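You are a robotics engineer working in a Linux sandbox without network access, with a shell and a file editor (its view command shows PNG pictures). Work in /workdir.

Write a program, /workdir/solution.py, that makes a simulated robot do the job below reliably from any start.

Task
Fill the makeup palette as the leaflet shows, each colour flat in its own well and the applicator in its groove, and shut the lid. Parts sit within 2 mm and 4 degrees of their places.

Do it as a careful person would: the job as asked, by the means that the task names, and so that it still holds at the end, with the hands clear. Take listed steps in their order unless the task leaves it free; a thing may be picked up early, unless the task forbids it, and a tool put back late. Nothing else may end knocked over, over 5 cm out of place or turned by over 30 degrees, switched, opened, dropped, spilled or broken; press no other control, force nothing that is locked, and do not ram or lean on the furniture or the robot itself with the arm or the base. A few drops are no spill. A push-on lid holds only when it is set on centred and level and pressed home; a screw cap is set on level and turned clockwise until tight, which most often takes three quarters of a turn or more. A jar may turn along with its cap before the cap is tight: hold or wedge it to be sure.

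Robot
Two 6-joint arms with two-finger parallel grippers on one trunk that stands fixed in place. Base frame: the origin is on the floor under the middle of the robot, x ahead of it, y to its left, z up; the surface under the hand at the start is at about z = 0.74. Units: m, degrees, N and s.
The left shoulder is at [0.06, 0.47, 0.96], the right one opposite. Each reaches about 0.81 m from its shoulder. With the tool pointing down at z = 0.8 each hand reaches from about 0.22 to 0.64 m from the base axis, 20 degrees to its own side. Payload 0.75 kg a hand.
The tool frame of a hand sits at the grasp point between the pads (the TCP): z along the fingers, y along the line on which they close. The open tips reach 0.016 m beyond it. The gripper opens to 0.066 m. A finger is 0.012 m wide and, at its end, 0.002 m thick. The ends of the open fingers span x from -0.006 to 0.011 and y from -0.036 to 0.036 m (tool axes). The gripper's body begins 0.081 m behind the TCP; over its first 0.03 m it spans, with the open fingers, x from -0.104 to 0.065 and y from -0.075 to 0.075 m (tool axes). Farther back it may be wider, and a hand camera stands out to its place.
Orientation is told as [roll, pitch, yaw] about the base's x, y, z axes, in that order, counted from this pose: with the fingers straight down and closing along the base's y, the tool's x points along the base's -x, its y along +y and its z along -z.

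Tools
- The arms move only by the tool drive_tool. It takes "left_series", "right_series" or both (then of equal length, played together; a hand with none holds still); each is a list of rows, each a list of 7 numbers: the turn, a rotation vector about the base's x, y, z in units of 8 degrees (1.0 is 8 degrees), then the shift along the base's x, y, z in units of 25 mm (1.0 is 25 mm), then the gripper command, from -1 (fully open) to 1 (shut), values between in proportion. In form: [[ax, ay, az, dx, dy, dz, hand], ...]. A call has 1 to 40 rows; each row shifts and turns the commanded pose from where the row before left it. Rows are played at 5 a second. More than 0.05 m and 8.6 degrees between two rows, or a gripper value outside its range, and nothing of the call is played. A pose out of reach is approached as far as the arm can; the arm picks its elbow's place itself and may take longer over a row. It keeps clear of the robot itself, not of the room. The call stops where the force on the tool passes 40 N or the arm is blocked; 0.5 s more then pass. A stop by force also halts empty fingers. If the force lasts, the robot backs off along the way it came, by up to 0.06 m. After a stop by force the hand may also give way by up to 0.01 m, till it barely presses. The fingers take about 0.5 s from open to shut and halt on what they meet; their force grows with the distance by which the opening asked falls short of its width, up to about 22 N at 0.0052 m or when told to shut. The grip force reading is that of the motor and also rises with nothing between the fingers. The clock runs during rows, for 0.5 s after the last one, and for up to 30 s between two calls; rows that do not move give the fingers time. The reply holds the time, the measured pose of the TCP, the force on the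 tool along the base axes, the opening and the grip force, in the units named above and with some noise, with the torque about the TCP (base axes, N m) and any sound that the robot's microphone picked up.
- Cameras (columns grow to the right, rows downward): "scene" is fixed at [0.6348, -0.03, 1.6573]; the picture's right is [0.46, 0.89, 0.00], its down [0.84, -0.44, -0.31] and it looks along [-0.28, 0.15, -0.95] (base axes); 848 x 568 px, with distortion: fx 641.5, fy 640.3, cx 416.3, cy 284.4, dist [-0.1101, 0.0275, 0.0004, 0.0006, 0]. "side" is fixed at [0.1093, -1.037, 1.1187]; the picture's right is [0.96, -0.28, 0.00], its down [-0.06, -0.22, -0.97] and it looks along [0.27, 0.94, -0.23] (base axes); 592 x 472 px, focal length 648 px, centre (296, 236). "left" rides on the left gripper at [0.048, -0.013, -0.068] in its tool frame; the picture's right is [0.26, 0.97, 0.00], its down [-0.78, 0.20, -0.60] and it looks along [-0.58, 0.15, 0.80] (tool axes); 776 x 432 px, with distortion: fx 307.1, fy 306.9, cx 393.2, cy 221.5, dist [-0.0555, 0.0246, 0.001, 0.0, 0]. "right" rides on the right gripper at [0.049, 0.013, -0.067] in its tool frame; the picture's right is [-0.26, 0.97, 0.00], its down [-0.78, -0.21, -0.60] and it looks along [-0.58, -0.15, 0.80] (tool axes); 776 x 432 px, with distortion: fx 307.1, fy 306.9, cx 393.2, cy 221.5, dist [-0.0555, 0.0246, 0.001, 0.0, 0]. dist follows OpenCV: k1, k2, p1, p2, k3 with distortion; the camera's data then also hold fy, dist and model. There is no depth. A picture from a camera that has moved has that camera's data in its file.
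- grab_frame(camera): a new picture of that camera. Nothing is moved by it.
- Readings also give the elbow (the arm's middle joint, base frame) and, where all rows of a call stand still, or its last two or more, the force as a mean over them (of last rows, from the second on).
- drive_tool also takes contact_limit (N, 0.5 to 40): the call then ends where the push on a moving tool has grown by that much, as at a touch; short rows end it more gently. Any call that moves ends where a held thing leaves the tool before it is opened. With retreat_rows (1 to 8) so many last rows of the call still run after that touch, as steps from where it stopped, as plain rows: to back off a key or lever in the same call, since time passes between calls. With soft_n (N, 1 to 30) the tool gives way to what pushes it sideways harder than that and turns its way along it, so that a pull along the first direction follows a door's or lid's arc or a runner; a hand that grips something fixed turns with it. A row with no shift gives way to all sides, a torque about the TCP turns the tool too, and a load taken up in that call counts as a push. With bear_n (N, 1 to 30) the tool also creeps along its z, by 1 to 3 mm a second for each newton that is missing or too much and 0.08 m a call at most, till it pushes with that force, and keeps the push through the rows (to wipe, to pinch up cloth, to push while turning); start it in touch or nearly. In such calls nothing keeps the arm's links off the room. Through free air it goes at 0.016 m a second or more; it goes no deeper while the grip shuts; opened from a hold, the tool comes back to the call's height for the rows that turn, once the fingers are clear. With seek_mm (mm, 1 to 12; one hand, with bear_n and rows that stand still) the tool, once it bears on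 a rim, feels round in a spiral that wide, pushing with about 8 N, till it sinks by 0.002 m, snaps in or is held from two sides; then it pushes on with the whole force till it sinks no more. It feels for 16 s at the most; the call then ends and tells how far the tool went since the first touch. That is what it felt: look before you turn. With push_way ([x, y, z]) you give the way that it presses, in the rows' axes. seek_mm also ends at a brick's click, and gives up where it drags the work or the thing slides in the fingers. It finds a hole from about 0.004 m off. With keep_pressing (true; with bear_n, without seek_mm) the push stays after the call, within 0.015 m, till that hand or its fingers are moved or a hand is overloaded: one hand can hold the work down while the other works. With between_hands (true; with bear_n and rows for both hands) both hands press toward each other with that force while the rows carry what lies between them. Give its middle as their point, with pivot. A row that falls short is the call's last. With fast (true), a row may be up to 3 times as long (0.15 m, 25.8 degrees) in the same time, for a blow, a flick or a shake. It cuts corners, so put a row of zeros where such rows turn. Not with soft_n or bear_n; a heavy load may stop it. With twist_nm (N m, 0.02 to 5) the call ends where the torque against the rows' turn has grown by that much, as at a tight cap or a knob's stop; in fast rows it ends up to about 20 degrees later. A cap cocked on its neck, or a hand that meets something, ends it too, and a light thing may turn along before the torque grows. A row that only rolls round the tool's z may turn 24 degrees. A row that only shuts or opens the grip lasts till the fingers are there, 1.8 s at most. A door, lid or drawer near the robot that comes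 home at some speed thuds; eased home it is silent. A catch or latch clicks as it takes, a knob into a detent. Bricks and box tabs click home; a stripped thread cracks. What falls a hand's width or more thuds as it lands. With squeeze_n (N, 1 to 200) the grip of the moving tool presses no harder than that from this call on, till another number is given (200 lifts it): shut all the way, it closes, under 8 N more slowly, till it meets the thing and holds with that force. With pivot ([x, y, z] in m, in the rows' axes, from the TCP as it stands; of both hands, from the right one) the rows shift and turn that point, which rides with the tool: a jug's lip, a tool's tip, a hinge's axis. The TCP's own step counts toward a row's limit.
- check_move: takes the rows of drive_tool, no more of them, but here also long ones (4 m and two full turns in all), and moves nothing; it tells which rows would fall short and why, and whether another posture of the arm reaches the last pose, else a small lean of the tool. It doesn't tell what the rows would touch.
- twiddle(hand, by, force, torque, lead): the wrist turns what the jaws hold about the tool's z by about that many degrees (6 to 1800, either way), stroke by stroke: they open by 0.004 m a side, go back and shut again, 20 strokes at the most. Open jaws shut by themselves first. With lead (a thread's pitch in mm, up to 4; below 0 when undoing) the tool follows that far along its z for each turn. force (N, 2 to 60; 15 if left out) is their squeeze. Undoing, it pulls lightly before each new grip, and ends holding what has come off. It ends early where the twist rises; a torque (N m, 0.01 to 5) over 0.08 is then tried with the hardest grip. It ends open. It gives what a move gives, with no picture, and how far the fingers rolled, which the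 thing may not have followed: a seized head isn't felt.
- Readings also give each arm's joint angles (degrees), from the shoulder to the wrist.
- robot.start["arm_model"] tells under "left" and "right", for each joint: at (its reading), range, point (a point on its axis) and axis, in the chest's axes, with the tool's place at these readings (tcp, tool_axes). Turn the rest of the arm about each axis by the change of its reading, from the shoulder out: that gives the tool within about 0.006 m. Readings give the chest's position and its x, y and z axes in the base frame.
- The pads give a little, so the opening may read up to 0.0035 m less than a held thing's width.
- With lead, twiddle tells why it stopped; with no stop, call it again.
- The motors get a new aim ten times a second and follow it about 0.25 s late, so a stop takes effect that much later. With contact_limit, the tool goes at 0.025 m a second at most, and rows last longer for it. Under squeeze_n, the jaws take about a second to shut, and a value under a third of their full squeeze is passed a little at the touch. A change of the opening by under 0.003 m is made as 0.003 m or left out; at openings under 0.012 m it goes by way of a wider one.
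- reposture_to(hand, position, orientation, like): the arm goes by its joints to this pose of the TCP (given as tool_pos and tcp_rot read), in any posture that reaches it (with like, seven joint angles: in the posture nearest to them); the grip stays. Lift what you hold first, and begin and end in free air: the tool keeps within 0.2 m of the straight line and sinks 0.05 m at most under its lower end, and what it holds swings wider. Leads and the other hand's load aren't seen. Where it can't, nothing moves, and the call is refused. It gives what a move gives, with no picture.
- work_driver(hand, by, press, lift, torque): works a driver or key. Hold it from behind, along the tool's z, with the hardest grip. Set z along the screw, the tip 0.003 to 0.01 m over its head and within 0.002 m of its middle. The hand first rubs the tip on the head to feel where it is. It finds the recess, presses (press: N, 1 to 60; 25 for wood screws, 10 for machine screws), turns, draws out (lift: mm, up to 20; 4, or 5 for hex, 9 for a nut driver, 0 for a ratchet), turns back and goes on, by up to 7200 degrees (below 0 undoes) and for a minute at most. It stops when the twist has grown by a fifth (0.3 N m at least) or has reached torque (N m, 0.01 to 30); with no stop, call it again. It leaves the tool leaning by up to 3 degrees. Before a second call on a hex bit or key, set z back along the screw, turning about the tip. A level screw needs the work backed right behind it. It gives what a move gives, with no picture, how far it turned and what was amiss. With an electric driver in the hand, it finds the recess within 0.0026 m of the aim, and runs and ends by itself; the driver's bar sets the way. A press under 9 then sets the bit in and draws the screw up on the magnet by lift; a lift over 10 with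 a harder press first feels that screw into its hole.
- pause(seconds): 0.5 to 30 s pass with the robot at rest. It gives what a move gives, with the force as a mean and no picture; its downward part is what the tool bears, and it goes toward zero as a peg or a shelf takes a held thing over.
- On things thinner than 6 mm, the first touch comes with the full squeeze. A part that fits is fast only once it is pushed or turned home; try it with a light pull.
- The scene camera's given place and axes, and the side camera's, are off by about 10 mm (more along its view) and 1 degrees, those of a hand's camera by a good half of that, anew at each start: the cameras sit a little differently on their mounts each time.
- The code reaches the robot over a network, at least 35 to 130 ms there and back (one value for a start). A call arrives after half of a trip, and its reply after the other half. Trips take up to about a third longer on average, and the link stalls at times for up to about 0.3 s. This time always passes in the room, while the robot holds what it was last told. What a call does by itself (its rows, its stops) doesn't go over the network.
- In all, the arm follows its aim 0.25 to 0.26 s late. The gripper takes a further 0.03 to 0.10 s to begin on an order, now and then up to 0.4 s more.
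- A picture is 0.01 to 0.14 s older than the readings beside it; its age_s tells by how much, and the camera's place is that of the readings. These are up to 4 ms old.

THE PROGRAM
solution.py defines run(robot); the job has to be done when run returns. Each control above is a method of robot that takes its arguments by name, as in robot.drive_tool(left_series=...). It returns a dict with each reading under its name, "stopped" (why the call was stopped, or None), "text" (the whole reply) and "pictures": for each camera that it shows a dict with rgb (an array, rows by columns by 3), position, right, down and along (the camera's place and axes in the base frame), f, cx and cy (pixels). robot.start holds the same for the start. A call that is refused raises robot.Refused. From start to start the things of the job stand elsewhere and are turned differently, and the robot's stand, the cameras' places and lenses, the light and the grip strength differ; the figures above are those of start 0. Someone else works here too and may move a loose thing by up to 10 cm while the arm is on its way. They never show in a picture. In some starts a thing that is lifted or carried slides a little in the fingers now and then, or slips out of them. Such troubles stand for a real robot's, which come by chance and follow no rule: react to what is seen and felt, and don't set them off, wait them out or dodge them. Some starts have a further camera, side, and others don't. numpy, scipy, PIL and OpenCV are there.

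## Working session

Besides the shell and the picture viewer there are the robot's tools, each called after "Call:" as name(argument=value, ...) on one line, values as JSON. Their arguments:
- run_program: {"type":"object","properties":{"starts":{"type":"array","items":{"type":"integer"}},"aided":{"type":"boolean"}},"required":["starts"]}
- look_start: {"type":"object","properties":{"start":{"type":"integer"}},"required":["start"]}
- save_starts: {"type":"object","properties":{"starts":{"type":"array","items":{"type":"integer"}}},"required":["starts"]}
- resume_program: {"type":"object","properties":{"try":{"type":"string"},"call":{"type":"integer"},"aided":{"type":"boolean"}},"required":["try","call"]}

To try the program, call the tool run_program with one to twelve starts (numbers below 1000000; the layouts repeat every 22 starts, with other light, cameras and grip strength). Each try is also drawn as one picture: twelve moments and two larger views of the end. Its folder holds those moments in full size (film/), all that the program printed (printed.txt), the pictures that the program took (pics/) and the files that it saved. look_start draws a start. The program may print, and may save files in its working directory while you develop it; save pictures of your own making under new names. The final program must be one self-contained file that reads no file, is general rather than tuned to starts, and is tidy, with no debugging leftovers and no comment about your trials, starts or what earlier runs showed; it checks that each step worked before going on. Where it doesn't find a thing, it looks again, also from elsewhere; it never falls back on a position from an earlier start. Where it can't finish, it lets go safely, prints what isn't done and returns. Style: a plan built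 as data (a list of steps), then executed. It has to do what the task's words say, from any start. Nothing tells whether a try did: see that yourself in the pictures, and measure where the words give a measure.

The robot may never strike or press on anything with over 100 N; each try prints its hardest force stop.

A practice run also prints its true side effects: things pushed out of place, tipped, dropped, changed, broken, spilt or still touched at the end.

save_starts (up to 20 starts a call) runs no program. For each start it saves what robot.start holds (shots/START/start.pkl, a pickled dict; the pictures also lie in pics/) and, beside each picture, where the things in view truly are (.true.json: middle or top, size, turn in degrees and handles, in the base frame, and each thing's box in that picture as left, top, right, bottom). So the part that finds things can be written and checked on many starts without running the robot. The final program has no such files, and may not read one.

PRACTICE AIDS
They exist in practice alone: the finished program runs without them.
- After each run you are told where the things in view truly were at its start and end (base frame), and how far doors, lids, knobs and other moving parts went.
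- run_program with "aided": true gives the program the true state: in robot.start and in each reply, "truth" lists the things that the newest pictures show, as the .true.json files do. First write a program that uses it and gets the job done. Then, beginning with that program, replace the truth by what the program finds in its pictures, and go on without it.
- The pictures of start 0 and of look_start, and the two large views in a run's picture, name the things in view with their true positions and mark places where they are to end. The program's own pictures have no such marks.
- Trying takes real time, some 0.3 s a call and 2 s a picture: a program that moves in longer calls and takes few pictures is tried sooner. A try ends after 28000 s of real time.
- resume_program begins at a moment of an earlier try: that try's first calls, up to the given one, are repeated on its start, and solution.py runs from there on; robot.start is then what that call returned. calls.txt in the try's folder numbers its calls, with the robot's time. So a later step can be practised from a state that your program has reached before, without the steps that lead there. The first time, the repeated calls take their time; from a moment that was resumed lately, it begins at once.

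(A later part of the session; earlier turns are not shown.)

```bash
cd /workdir; ls; ls src dev; wc src/*; cat build.sh final.py; ls runs | tail -5
```

```text
__pycache__
build.sh
dev
final.py
pics
runs
shots
solution.py
src
start0
tmp
dev:
a1.py
a2.py
a3.py
a4.py
a5.py
a6.py
a7.py
a8.py
a9.py
arr.py
b1.py
b2.py
b3.py
base.py
c1.py
cache.py
colstat.py
drop.py
ds.py
e1.py
e10.py
e2.py
e3.py
e4.py
e5.py
e6.py
e7.py
e8.py
e9.py
ed.py
fin.py
flip.py
geo.py
h1.py
harvest.py
harvest2.py
hook.py
ins.py
k1.py
k2.py
k3.sh
k3_tail.py
kin.py
lead.py
lib.py
lk.py
m2.py
m3.py
mk.py
mont.py
moves.py
ov.py
ovs.py
pic.py
rel.py
rel.sh
rel2.py
replay.py
state.py
t1.py
t2.py
t3.py
t4.py
t5.py
t6.py
t7.py
t8.py
t9.py
tr.py
u1.py
u2.py
u3.py
u4.py
u5.py
u6.py
u7.py
u8.py
u9.py
v0.py
w1.py
w2.py
w3.py
w4.py
w5.py
w6.py
w7.py
w8.py
x1.py
y1.py
y2.py
y3.py
y4.py
y5.py
y6.py
y7.py
z1.py
z2.py

src:
a_geometry.py
b_things.py
c_vision.py
d_arm.py
e_sight.py
f_routes.py
g_job.py
   90   262  2325 src/a_geometry.py
  104   671  4818 src/b_things.py
  365  2524 19833 src/c_vision.py
  251  1630 13607 src/d_arm.py
  225  1626 13760 src/e_sight.py
  140   998  8042 src/f_routes.py
  635  3584 32716 src/g_job.py
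 1810 11295 95101 total
cat src/[a-z]_*.py dev/hook.py ${1:+dev/$1.py} > solution.py && python3 -m py_compile solution.py && echo built
import glob,re
src=''.join(open(f).read() for f in sorted(glob.glob('src/[a-z]_*.py')))
out=''.join(l for l in src.splitlines(True) if not l.lstrip().startswith('dbg('))
assert 'dbg' not in out and 'ROBOT' not in out and '_tb' not in out
open('solution.py','w').write(out); compile(out,'solution.py','exec')
print(len(out.splitlines()),'lines; over 120:',sum(len(l)>120 for l in out.splitlines()),'max',max(map(len,out.splitlines())))
025_start65
026_start2
026_start7
027_start13
027_start7
```

```bash
cd /workdir; cat src/a_geometry.py src/b_things.py src/c_vision.py
```

```text
"""Fills the makeup palette as its leaflet shows and shuts the lid.

Lengths are in millimetres and angles in degrees; poses are 4 x 4 matrices.
"""
import copy
from collections import defaultdict, namedtuple
from contextlib import suppress
from functools import partial
from itertools import chain, islice, product

import cv2
import numpy as np
from numpy.linalg import inv, norm
from scipy.spatial.transform import Rotation


# ---------------------------------------------------------------- poses

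UP = np.array([0, 0, 1.0])


def pose(position=(0, 0, 0), rotation=np.eye(3)):
    matrix = np.eye(4)
    matrix[:3, :3], matrix[:3, 3] = rotation, position
    return matrix


def rot_z(angle):
    c, s = np.cos(np.radians(angle)), np.sin(np.radians(angle))
    return np.array([[c, -s, 0], [s, c, 0], [0, 0, 1]])


def rot_y(angle):
    c, s = np.cos(np.radians(angle)), np.sin(np.radians(angle))
    return np.array([[c, 0, s], [0, 1, 0], [-s, 0, c]])


def turned(vector):
    return Rotation.from_rotvec(vector, degrees=True).as_matrix()


def turn_of(rotation):
    return Rotation.from_matrix(rotation).as_rotvec(degrees=True)


def carry(frame, points):
    return np.asarray(points, float) @ frame[:3, :3].T + frame[:3, 3]


def nudge(step, pivot=(0, 0, 0)):
    """The motion that shifts by step[:3] and turns by step[3:] about the pivot."""
    rotation = turned(step[3:])
    return pose(np.asarray(step[:3]) + pivot - rotation @ pivot, rotation)


def step_of(motion):
    return np.r_[motion[:3, 3], turn_of(motion[:3, :3])]


def yaw_of(frame):
    return np.degrees(np.arctan2(frame[1, 0], frame[0, 0]))


def lean_of(frame):
    return np.degrees(np.arccos(np.clip(frame[2, 2], -1, 1)))


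def levelled(frame, height):
    return pose((*frame[:2, 3], height), rot_z(yaw_of(frame)))


def apart(one, other):
    return norm((one - other)[:2, 3])


def wrap(angle, period=360):
    return (angle + period / 2) % period - period / 2


def grid(*axes):
    return np.stack(np.meshgrid(*axes, indexing="ij"), -1).reshape(-1, len(axes)).astype(float)


def unit(vectors):
    return vectors / np.maximum(np.linalg.norm(vectors, axis=-1, keepdims=True), 1e-9)


def jacobian(function, at):
    value = function(at)
    return np.stack([(function(at + step) - value) / 0.01 for step in 0.01 * np.eye(len(at))], 1)


# ---------------------------------------------------------------- the things of the job
# The palette's frame lies in the middle of its top face: x to the right, y toward the hinge.
# A part's frame lies in the middle of its top face, x along its longer side.

TABLE, WORK_MIDDLE = 740.0, (470.0, 0.0)
PALETTE_HALF, PALETTE_HEIGHT, PALETTE_COLOUR = (94.8, 70.8), 14.0, (204, 172, 159)
HINGE_X, HINGE_Y, LID_RISE, LID_LENGTH, LID_OPEN = 57.0, 72.0, 5.0, 146.0, 115.0
PART_HEIGHT, RIM_WIDTH, POWDER_DEPTH = 8.0, 0.7, 0.45
WELL_DEPTH, WELL_PLAY, CHAMFER = 5.0, 0.6, 1.0
RAIL_LEVEL = TABLE + 24

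ROUND, OBLONG, STICK = (13.0, 13.0), (22.0, 13.0), (50.0, 4.0)
BACK, METAL, BLACK = "overturned pan", (205, 207, 203), (51, 51, 51)

# The leaflet, in its order: name, half sizes, middle of the well, colour in white light.
LEAFLET = [
    ("white", ROUND, (-68, 44), (255, 255, 255)),
    ("yellow", ROUND, (-32, 44), (250, 212, 62)),
    ("orange", ROUND, (4, 44), (199, 107, 47)),
    ("red", ROUND, (-68, 8), (168, 58, 53)),
    ("purple", ROUND, (-32, 8), (107, 66, 140)),
    ("blue", ROUND, (4, 8), (55, 91, 164)),
    ("green", ROUND, (-68, -28), (73, 153, 83)),
    ("brown", ROUND, (-32, -28), (82, 58, 43)),
    ("black", ROUND, (4, -28), BLACK),
    ("highlighter", OBLONG, (58, 44), (255, 245, 205)),
    ("blusher", OBLONG, (58, 8), (255, 168, 203)),
    ("bronzer", OBLONG, (58, -28), (165, 108, 67)),
    ("applicator", STICK, (0, -56.5), BLACK),
]


class Part:
    def __init__(self, name, half, well, colour):
        self.name, self.half, self.colour = name, half, np.array(colour, float)
        self.rivals = [other for _, size, _, other in LEAFLET if size == half and other != colour]
        self.well = pose((*well, 0))
        self.seat = pose((*well, PART_HEIGHT - WELL_DEPTH))
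        self.pose = None        # where it was last seen, in the base frame
        self.seated = None      # its pose in the palette's frame, once it lies in its well
        self.tried = []         # the grasps with which it was reached for
        self.missed = []        # the headings at which the fingers got no hold of it
        self.not_at = []        # places that proved empty

    def outline(self, grow=0.0, spacing=2.5):
        return outline(np.add(self.half, grow), self.half == ROUND, spacing)

    def hull(self, grow=0.0):
        rim = self.outline(grow)[0]
        return np.vstack([rim + (0, 0, grow), rim - (0, 0, PART_HEIGHT + grow)])

    def twin(self, frame, yaw):
        """Of the poses in which the part looks the same, the one nearest to this yaw."""
        turn = yaw - yaw_of(frame)
        return frame @ pose(rotation=rot_z(turn if self.half == ROUND else 180 * round(turn / 180)))

    def width_across(self, frame, heading):
        return 2 * self.half[int(abs(wrap(heading - yaw_of(frame), 180)) < 45)]

    def slope_across(self, frame, heading):
        """How much higher the top is at the one finger than at the other."""
        return self.width_across(frame, heading) * abs(frame[:3, 2] @ rot_z(heading)[:, 1])


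class Back(Part):
    """Any pan of this shape that lies face down and shows its bare metal."""

    def __init__(self, half):
        super().__init__(BACK, half, (0, 0), METAL)
        self.rivals = [PALETTE_COLOUR, BLACK]


def outline(half, is_round=False, spacing=2.5, corner=2.0):
    """Points round a circle or a rectangle, and their outward normals."""
    if is_round:
        angles = np.linspace(0, 2 * np.pi, int(2 * np.pi * half[0] / spacing), endpoint=False)
        normals = np.c_[np.cos(angles), np.sin(angles), 0 * angles]
        return normals * half[0], normals
    points, normals = [], []
    for quarter in range(4):
        out, along = rot_z(90 * quarter).T[:2]
        span = half[1 - quarter % 2] - corner
        steps = np.linspace(-span, span, int(2 * span / spacing) + 2)
        points.append(out * half[quarter % 2] + np.outer(steps, along))
        normals.append(np.tile(out, (len(steps), 1)))
    return np.vstack(points), np.vstack(normals)


def off_palette(palette, points):
    """How far the points lie outside the palette, seen from above."""
    return (abs(carry(inv(palette), points))[..., :2] - PALETTE_HALF).max(-1)


def usual_level(palette, frame):
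    """The height of a part that lies flat on its rails or on the bare table, or None if it lies otherwise."""
    level = min((RAIL_LEVEL, TABLE + PART_HEIGHT), key=lambda level: abs(level - frame[2, 3]))
    return level if abs(level - frame[2, 3]) < 4 and lean_of(frame) < 4 and off_palette(palette, frame[:3, 3]) > 0 else None


def lid_frame(palette, angle):
    """The frame at the lid's hinged edge: the lid runs along -y and its outer face looks along z."""
    return palette @ pose((0, HINGE_Y, 0), turned((-angle, 0, 0))) @ pose((0, 0, LID_RISE))


# ---------------------------------------------------------------- pictures

# The colour rises toward the left of the tangent; the echo leads to a second such step close by.
Edges = namedtuple("Edges", "points tangents colours echoes")
Fit = namedtuple("Fit", "pose support count information")

SHADE = np.array([-0.55, 0.045, -0.075])       # what a hand's shadow adds to a tint
DARKER, BLUER = -unit(np.ones(3)), unit(np.array([0.1, -0.3, 0.95]))
PALE_STEPS = {"white": (6, 2.5, 14), "highlighter": (0, 10, -3), BACK: (-2, 1, 10)}      # these hold against wood, too


def edges(points, tangents, colour, echo=0.0):
    return Edges(points, *(np.broadcast_to(field, points.shape) for field in (tangents, colour, echo)))


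def joined(pieces):
    return Edges(*map(np.vstack, zip(*pieces)))


def sample(image, pixels):
    flat = pixels.reshape(-1, pixels.shape[-2], 2).astype(np.float32)
    pieces = [cv2.remap(image, flat[i:i + 30000], None, cv2.INTER_LINEAR) for i in range(0, len(flat), 30000)]
    return np.concatenate(pieces).reshape(pixels.shape[:-1] + image.shape[2:])


def tint(rgb):
    """Brightness, redness and blueness on a log scale."""
    logs = np.log(np.maximum(rgb, 0) + 8)
    return np.stack([logs.mean(-1), logs[..., 0] - logs[..., 1], logs[..., 2] - logs[..., 1]], -1)


def stated_pose(picture):
    u, _, v = np.linalg.svd(np.array([picture["right"], picture["down"], picture["along"]], float).T)
    return pose(1000 * np.asarray(picture["position"]), u @ v)


class View:
    """A picture with its camera's pose and a mask of the pixels that nothing known hides."""

    def __init__(self, picture, camera_pose, gain=np.ones(3)):
        self.pose, self.gain = camera_pose, gain
        self.rgb = cv2.GaussianBlur(np.asarray(picture["rgb"], np.float32), (0, 0), 0.7) * np.float32(gain)
        self.focal = np.array([picture["f"], picture.get("fy", picture["f"])], float)
        self.centre = np.array([picture["cx"], picture["cy"]], float)
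        self.distortion = np.array(picture.get("dist", np.zeros(5)), float)
        self.free = np.pad(np.ones(np.subtract(self.rgb.shape[:2], 6), np.float32), 3)

    def project(self, frame, points):
        seen = carry(inv(self.pose) @ frame, points)
        x, y = np.moveaxis(seen[..., :2] / np.maximum(seen[..., 2:], 1), -1, 0)
        k1, k2, p1, p2, k3 = self.distortion
        r = np.minimum(x * x + y * y, 2.5)
        scale = 1 + r * (k1 + r * (k2 + r * k3))
        shear = np.where(r < 2.5, 2 * (p1 * y + p2 * x), 0)
        return np.stack([x * (scale + shear) + p2 * r, y * (scale + shear) + p1 * r], -1) * self.focal + self.centre

    def eye(self, frame):
        return carry(inv(frame), self.pose[:3, 3])

    def hiding(self, frame, hulls, margin=4):
        """The same view with the outlines of these convex bodies masked."""
        view = copy.copy(self)
        view.free = self.free.copy()
        for hull in hulls:
            corners = cv2.convexHull(np.clip(self.project(frame, hull), -9000, 9000).round().astype(np.int32))
            cv2.fillConvexPoly(view.free, corners, 0)
            cv2.polylines(view.free, [corners], True, 0, 2 * margin)
        return view

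    def colour_at(self, frame, points):
        pixels = self.project(frame, points)[None]
        shown = sample(self.free, pixels)[0] > 0.99
        return np.median(sample(self.rgb, pixels)[0][shown], 0) if shown.sum() >= 4 else None

    def from_above(self, centre, half, cell):
        """The picture laid onto the level plane through centre: colours, mask and each cell's place."""
        steps = np.arange(-half, half + cell / 2, cell)
        places = (grid(steps, steps, [0]) + centre).reshape(len(steps), len(steps), 3)
        pixels = self.project(np.eye(4), places)
        return sample(self.rgb, pixels), sample(self.free, pixels), places

    def across(self, frame, model):
        """Where the edges fall in the picture, and their normals there."""
        pixels = self.project(frame, model.points)
        along = unit(self.project(frame, model.points + 0.1 * model.tangents) - pixels)
        return pixels, np.c_[along[:, 1], -along[:, 0]]

    def find_edges(self, frame, model, reach):
        """Looks across each edge for its step of colour: pixels, normals, strengths, and which are in sight."""
        pixels, normals = self.across(frame, model)
        offsets = np.arange(-reach - 1, reach + 1.1, 0.5)
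        lines = pixels[:, None] + offsets[:, None] * normals[:, None]
        echoes = lines + (self.project(frame, model.points + model.echoes) - pixels)[:, None]
        colours, free = (sample(self.rgb, lines) + sample(self.rgb, echoes)) / 2, sample(self.free, lines)
        levels = (colours * model.colours[:, None]).sum(2)
        steps = (levels[:, 2:] - levels[:, :-2]) / (norm(colours, axis=2).max(1)[:, None] + 20)
        steps, offsets = steps * (free[:, 1:-1] > 0.99), offsets[1:-1]
        is_peak = steps[:, 1:-1] >= np.maximum(steps[:, :-2], steps[:, 2:])
        best = (is_peak * (steps * np.exp(-0.5 * (offsets / reach) ** 2))[:, 1:-1]).argmax(1) + 1
        before, peak, after = (steps[np.arange(len(best)), best + i] for i in (-1, 0, 1))
        in_sight = free[:, abs(np.arange(free.shape[1]) - free.shape[1] // 2) <= 4].min(1) > 0.99
        clear = in_sight & (peak >= np.maximum(before, after)) & (peak > 0.012)
        offset = offsets[best] + clear * 0.25 * (after - before) / np.maximum(2 * peak - before - after, 1e-9)
        return pixels + offset[:, None] * normals, normals, clear * np.clip(peak / 0.04, 0, 1), in_sight


def fit_edges(views, start, spread, reaches=(6, 3, 3), pivot=(0, 0, 0), tolerance=1.2):
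    """Moves a frame, by about spread at most, till its edges match the pictures.

    views maps each View to a function that gives the edges to be seen from an eye point."""
    step, stiffness = np.zeros(6), np.diag(1 / np.square(spread))
    for reach in reaches:
        frame = start @ nudge(step, pivot)
        models = [model(view.eye(frame)) for view, model in views.items()]
        found = [view.find_edges(frame, seen, reach) for view, seen in zip(views, models)]
        hits, normals, strength, in_sight = map(np.concatenate, zip(*found))

        def misses(trial):
            moved = start @ nudge(trial, pivot)
            pixels = np.vstack([view.project(moved, seen.points) for view, seen in zip(views, models)])
            return np.where(in_sight, ((pixels - hits) * normals).sum(1), 0)

        slopes = jacobian(misses, step)
        for _ in range(5):
            miss = misses(step)
            weighted = slopes.T * (2 * strength / (1 + (5 * miss / reach) ** 2))
            step = step - np.linalg.solve(weighted @ slopes + stiffness, weighted @ miss + stiffness @ step)
    matched = (strength > 0) & (abs(misses(step)) < tolerance)
    return Fit(start @ nudge(step, pivot), matched.sum() / max(in_sight.sum(), 1), int(matched.sum()), weighted @ slopes)


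def likely_poses(view, frames, model, shifts, blur, count):
    """Tries every frame at every shift and returns the few, well apart, at which the edges agree best."""
    logs = cv2.GaussianBlur(np.log(view.rgb + 10), (0, 0), blur)
    slopes = [cv2.Sobel(logs, -1, *axis) * view.free[..., None] * (blur / 8) for axis in ((1, 0), (0, 1))]
    scores = []
    for frame in frames:
        seen = model(view.eye(frame))
        seen = Edges(*(field[::1 + len(field) // 200] for field in seen))
        normals, pixels = view.across(frame, seen)[1], view.project(frame, seen.points + shifts[:, None])
        rise = sum((sample(slope, pixels) * seen.colours).sum(2) * normals[:, i] for i, slope in enumerate(slopes))
        scores.append(np.tanh(rise / 0.08).sum(1))
    scores, chosen = np.array(scores), []
    for _ in range(count):
        i, j = np.unravel_index(scores.argmax(), scores.shape)
        chosen.append(frames[i] @ pose(shifts[j]))
        alike = [abs(wrap(yaw_of(frame) - yaw_of(frames[i]))) < 10 for frame in frames]
        scores[np.ix_(alike, norm(shifts - shifts[j], axis=1) < 7)] = -np.inf
    return chosen


# ---------------------------------------------------------------- what the fingers, parts and palette look like

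def finger_edges(width, _eye):
    """The outline of both fingertips as the hand's camera sees it, in the tool frame."""
    lines = [((13.6, 12.8, -10.5), (8.3, 1.7, 15.5), 12), ((9.1, 0, 15.5), (-1.5, 0, 15.5), 8),
             ((-1.5, 0, 15.5), (-14.3, 3.45, -20.5), 16)]
    pieces = []
    for side in (1, -1):
        for start, end, count in lines:
            points = np.linspace(start, end, count + 4)[2:-2] + (0, width / 2, 0)
            pieces.append(edges(points * (1, side, 1), unit(np.subtract(end, start)) * (side, 1, side), DARKER))
    return joined(pieces)


def finger_hulls(width):
    blade = [(9.1, 0, 15.5), (8.3, 2, 15.5), (-1.5, 0, 15.5), (-1.5, 2, 15.5),
             (21, 5, -40), (20, 25.5, -40), (-21, 5.3, -40), (-21, 25.5, -40)]
    knuckle = [rot_y(angle)[:, 0] * 24.5 + (-2, y, -46) for angle in range(0, 360, 20) for y in (8, 33)]
    plate = grid((-10, 10), (8, 38), (-50, -75))
    return [(np.array(hull) + (0, width / 2, 0)) * (1, side, 1) for hull in (blade, knuckle, plate) for side in (1, -1)]


def left_of(normals):
    return np.cross(UP, normals)


def part_edges(part, eye, sunk=False):
    if part.half == STICK:
        return applicator_edges(eye, sunk)
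    level = part.colour.mean()
    rim = np.interp(level, (170, 240, 255), (RIM_WIDTH, 0.55, 0.05))      # light colours merge with the bright rim
    step = PALE_STEPS.get(part.name, part.colour - level + 0.05 * (level - 150))
    points, normals = part.outline(-rim, 2.0)
    return edges(points - POWDER_DEPTH * UP, left_of(normals), unit(np.array(step)))


def silhouette(middle, half, radius, eye, count):
    """Points and tangents round a box with rounded edges as it is seen from eye."""
    toward = unit(eye - middle)
    aside = unit(np.cross(toward, (1, 0, 0)))
    angles = np.radians(np.arange(7.5, 375, 15))[:, None]
    normals = np.cos(angles) * aside + np.sin(angles) * np.cross(toward, aside)
    corners = middle + np.sign(normals) * np.subtract(half, radius) + radius * normals
    way = np.r_[0, np.cumsum(norm(np.diff(corners, axis=0), axis=1))]
    marks = np.linspace(0, way[-1], count, endpoint=False)
    points, ahead = (np.stack([np.interp(marks + on, way, axis) for axis in corners.T], 1) for on in (0, 0.05))
    return points, unit(ahead - points)


def applicator_edges(eye, sunk):
    """The two white tips and the black handle, without joints and shaded undersides. Sunk, the handle has no outline."""
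    tip, handle, pieces = ((8, 4, 4), 3.8, -DARKER), ((34, 3.4, 3.4), 1.5, DARKER), []
    for middle, (half, radius, colour) in ((-42, tip), (42, tip), (0, handle))[:2 if sunk else 3]:
        points, tangents = silhouette((middle, 0, -4), half, radius, eye, 30)
        lit = np.cross(tangents, unit(eye - points))[:, 2] > -0.3
        used = lit & (abs(abs(points[:, 0]) - 34) > 3)
        pieces.append(edges(points[used], tangents[used], colour))
    return joined(pieces)


def palette_edges(parts, eye):
    """The palette's rim, its empty wells and the parts that lie in the others."""
    points, normals = outline(PALETTE_HALF, spacing=4, corner=8)
    plain = (normals[:, 1] < 0.5) | (abs(abs(points[:, 0]) - HINGE_X) > 16)
    plain &= (unit(points - eye) * normals).sum(1) > -0.05      # a side that faces the eye shows no clear edge
    pieces = [edges(points[plain] - 0.3 * UP, left_of(normals[plain]), BLUER)]
    for part in parts:
        if part.seated is not None:
            seen = part_edges(part, carry(inv(part.seated), eye), sunk=True)
            pieces.append(edges(carry(part.seated, seen.points), seen.tangents @ part.seated[:3, :3].T, seen.colours))
            continue
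        points, normals = part.outline(WELL_PLAY + CHAMFER)
        points = carry(part.well, points)
        facing = (unit(points - eye) * normals).sum(1)
        far, near = facing > 0.15, facing < -0.3        # on the far side the wall shows below the chamfer
        pieces.append(edges(points[far], left_of(normals[far]), DARKER, -CHAMFER * (normals[far] + UP)))
        pieces.append(edges(points[near] - 0.3 * normals[near], left_of(normals[near]), DARKER))
    return joined(pieces)


# ---------------------------------------------------------------- finding things

def colour_distance(rgb, colour, may_be_shaded=False):
    wanted = tint(colour)
    change, slack = tint(rgb) - wanted, 0.09 + 0.2 * norm(wanted[..., 1:], axis=-1, keepdims=True)
    if may_be_shaded:
        change = change - SHADE * np.clip(change[..., :1] / SHADE[0], 0, 1)
    return norm(change / np.where([True, False, False], 0.4, slack), axis=-1)


def peaks(scores, places, count, apart):
    """The indices of the highest scores, of which no two lie closer than apart."""
    scores, chosen = scores.copy(), []
    for _ in range(count):
        index = np.unravel_index(scores.argmax(), scores.shape)
        chosen.append((index, scores[index]))
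        scores[..., norm(places - places[index[-2:]], axis=2) < apart] = -np.inf
    return chosen


def part_guesses(view, part, centre, radius, count=5, cell=1.5):
    """Level poses within radius of centre at which a patch has the part's colour and shape."""
    rgb, free, places = view.from_above(centre, radius + part.half[0] + 6, cell)
    ground = np.float32(cv2.medianBlur(np.uint8(np.clip(rgb, 0, 255)), 37))
    stands_out = np.clip(colour_distance(rgb, ground) / 0.6 - 0.3, 0, 1) * free

    def likeness(colour):
        return np.float32(np.exp(-0.25 * colour_distance(rgb, colour) ** 2) * stands_out)

    def patch(yaw, half, at=0.0):
        steps = cell * np.arange(-(part.half[0] + 6) // cell, (part.half[0] + 6) // cell + 1.5)
        x, y, _ = abs(grid(steps, steps, [0]) @ rot_z(yaw) - (at, 0, 0)).T
        beyond = np.hypot(x, y) - half[0] if half == ROUND else np.maximum(x - half[0], y - half[1])
        inside, around = beyond < -1, (beyond > 1) & (beyond < 5)
        return np.float32(inside / inside.sum() - around / around.sum()).reshape(len(steps), -1)

    body = np.maximum(likeness(part.colour), likeness(np.minimum(1.25 * part.colour, 255)))      # as it is, or washed out
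    yaws = range(0, 180, {ROUND: 180, STICK: 4}.get(part.half, 10))
    if part.half == STICK:
        tips = likeness(np.array([225.0, 222, 215]))
        scores = [np.minimum(*(cv2.filter2D(tips, -1, patch(yaw, (7.5, 4), end)) for end in (-42.5, 42.5)))
                  + cv2.filter2D(body, -1, patch(yaw, (35, 4))) for yaw in yaws]
    else:
        scores = [cv2.filter2D(body, -1, patch(yaw, part.half)) for yaw in yaws]
    scores = np.where(norm(places - centre, axis=2) <= radius, np.array(scores), 0)
    return [pose(places[index[1:]], rot_z(yaws[index[0]]))
            for index, score in peaks(scores, places, count, 12) if score > 0.12]


def has_colour(view, part, frame, *unlike):
    """Whether the face at this pose is more like the part than like its rivals or these further colours."""
    seen = view.colour_at(frame, grid(*(np.linspace(-0.6 * half, 0.6 * half, 7) for half in part.half), [0]))
    if seen is None:
        return False
    own, *others = colour_distance(seen, np.array([part.colour, *part.rivals, *unlike]), may_be_shaded=True)
    return own < min([2.3, *others])


def near_guesses(view, part, expected):
    """The expected pose, and poses around it at which the edges or the colour suggest the part."""
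    shifts = grid(*[np.arange(-12, 13, 1.5)] * 2, [0])
    return [expected, *likely_poses(view, [expected], partial(part_edges, part), shifts, 1.5, 2),
            *part_guesses(view, part, expected[:3, 3], 18, 1, 1.0)]


def part_finds(view, part, guesses):
    """The poses, fitted from these guesses, at which the view shows the part; the clearest first."""
    fit = partial(fit_edges, {view: partial(part_edges, part)})
    sharp = 0.7 if part.name == "black" else 1.0       # the shadow of a pan looks much like the black one
    fits = []
    for guess in guesses:
        if norm((view.pose - guess)[:3, 3]) > 400:
            fits.append(fit(guess, (5, 5, 0.1, 0.1, 0.1, 8), (3, 2)))
            continue
        for reaches in ((10, 6, 3, 3), (3, 2, 2)):
            flat, leaning = (fit(guess, (15, 15, 12, lean, lean, 8), reaches, tolerance=sharp) for lean in (0.3, 10))
            fits.append(leaning if flat.support < 0.85 and leaning.support > flat.support + 0.12 else flat)
            ray, rise = (view.pose - fits[-1].pose)[:3, 3], (fits[-1].pose - guess)[2, 3]
            if rise < 4:
                break
            guess = pose(-rise * ray / ray[2]) @ fits[-1].pose      # a dark gap round it may have made it look nearer
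    fits = [fit for fit in fits if TABLE + 2 < fit.pose[2, 3] < RAIL_LEVEL + PART_HEIGHT + 2 and shows(view, part, fit)]
    return [fit.pose for fit in sorted(fits, key=lambda fit: -fit.count)]


def shows(view, part, fit):
    whole = len(part_edges(part, view.eye(fit.pose)).points)
    needed = 0.63 if part.half == STICK else 0.75       # one of its tips may lie in the hand's shadow
    return fit.support > needed and fit.count > 0.4 * whole and has_colour(view, part, fit.pose)


def palette_guesses(view, parts, centre, radius):
    """Poses of the palette, turned any way, on the most rose-coloured areas within radius of centre."""
    rgb, free, places = view.from_above(centre, radius, 4.0)
    _, red, blue = np.moveaxis(tint(rgb), -1, 0)
    usable = (free > 0.99) & (rgb.max(2) > 0.6 * np.median(rgb.max(2)[free > 0.99]))
    rose = np.float32(np.clip(red + blue - np.median((red + blue)[usable]), 0, 0.12) * usable)
    shifts = grid(np.arange(-24, 25, 4), np.arange(-24, 25, 4), [0])
    cell = norm(view.pose[:3, 3] - centre) / view.focal[0]
    for index, _ in peaks(cv2.GaussianBlur(rose, (0, 0), 11), places, 3, 90):
        frames = [pose(places[index], rot_z(yaw)) for yaw in range(0, 360, 5)]
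        yield likely_poses(view, frames, partial(palette_edges, parts), shifts, 2.2 / cell, 4)


class Table:
    """The table from above: how far each place is from the nearest board or edge, and where the leaflet stands."""

    CELL, HALF = 4.0, 400.0

    def __init__(self, view, palette, last_row):
        self.last_row = last_row        # the leaflet stands behind the last row of parts
        rgb, free, places = view.from_above(np.array([*WORK_MIDDLE, TABLE]), self.HALF, self.CELL)
        bright, red, blue = np.moveaxis(tint(cv2.GaussianBlur(rgb, (0, 0), 0.7)), -1, 0)
        shown, behind = free > 0.99, places[..., 0] > last_row + 35
        yellow = red - blue > np.percentile((red - blue)[shown & behind], 85) - 0.23
        lit = np.median(bright[shown & yellow & ~behind])
        own = off_palette(palette, places) < 14
        bare = own | shown & (yellow & (bright > lit - 0.9) | ~behind & (bright > lit + 0.1))
        self.gaps = self.CELL * cv2.distanceTransform(cv2.medianBlur(np.uint8(bare), 3), cv2.DIST_L2, 5)
        paper = np.uint8(shown & behind & ~yellow & ~own)
        for operation, size in ((cv2.MORPH_OPEN, 3), (cv2.MORPH_CLOSE, 9), (cv2.MORPH_OPEN, 15)):
            paper = cv2.morphologyEx(paper, operation, np.ones((size, size)))
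        foot = np.where(paper, places[..., 0], 2000).min(0)
        self.marks, self.foot = places[0, :, 1], cv2.erode(foot[None], np.ones((1, 13)))[0]

    def gap(self, points):
        cells = (np.asarray(points)[:, :2] - WORK_MIDDLE + self.HALF) / self.CELL
        return sample(self.gaps, cells[None, :, ::-1]).min()

    def before_leaflet(self, points):
        """How far the points are in front of the leaflet, which leans back."""
        return (np.interp(points[:, 1], self.marks, self.foot) + 0.3 * (points[:, 2] - TABLE) - points[:, 0]).min()
```

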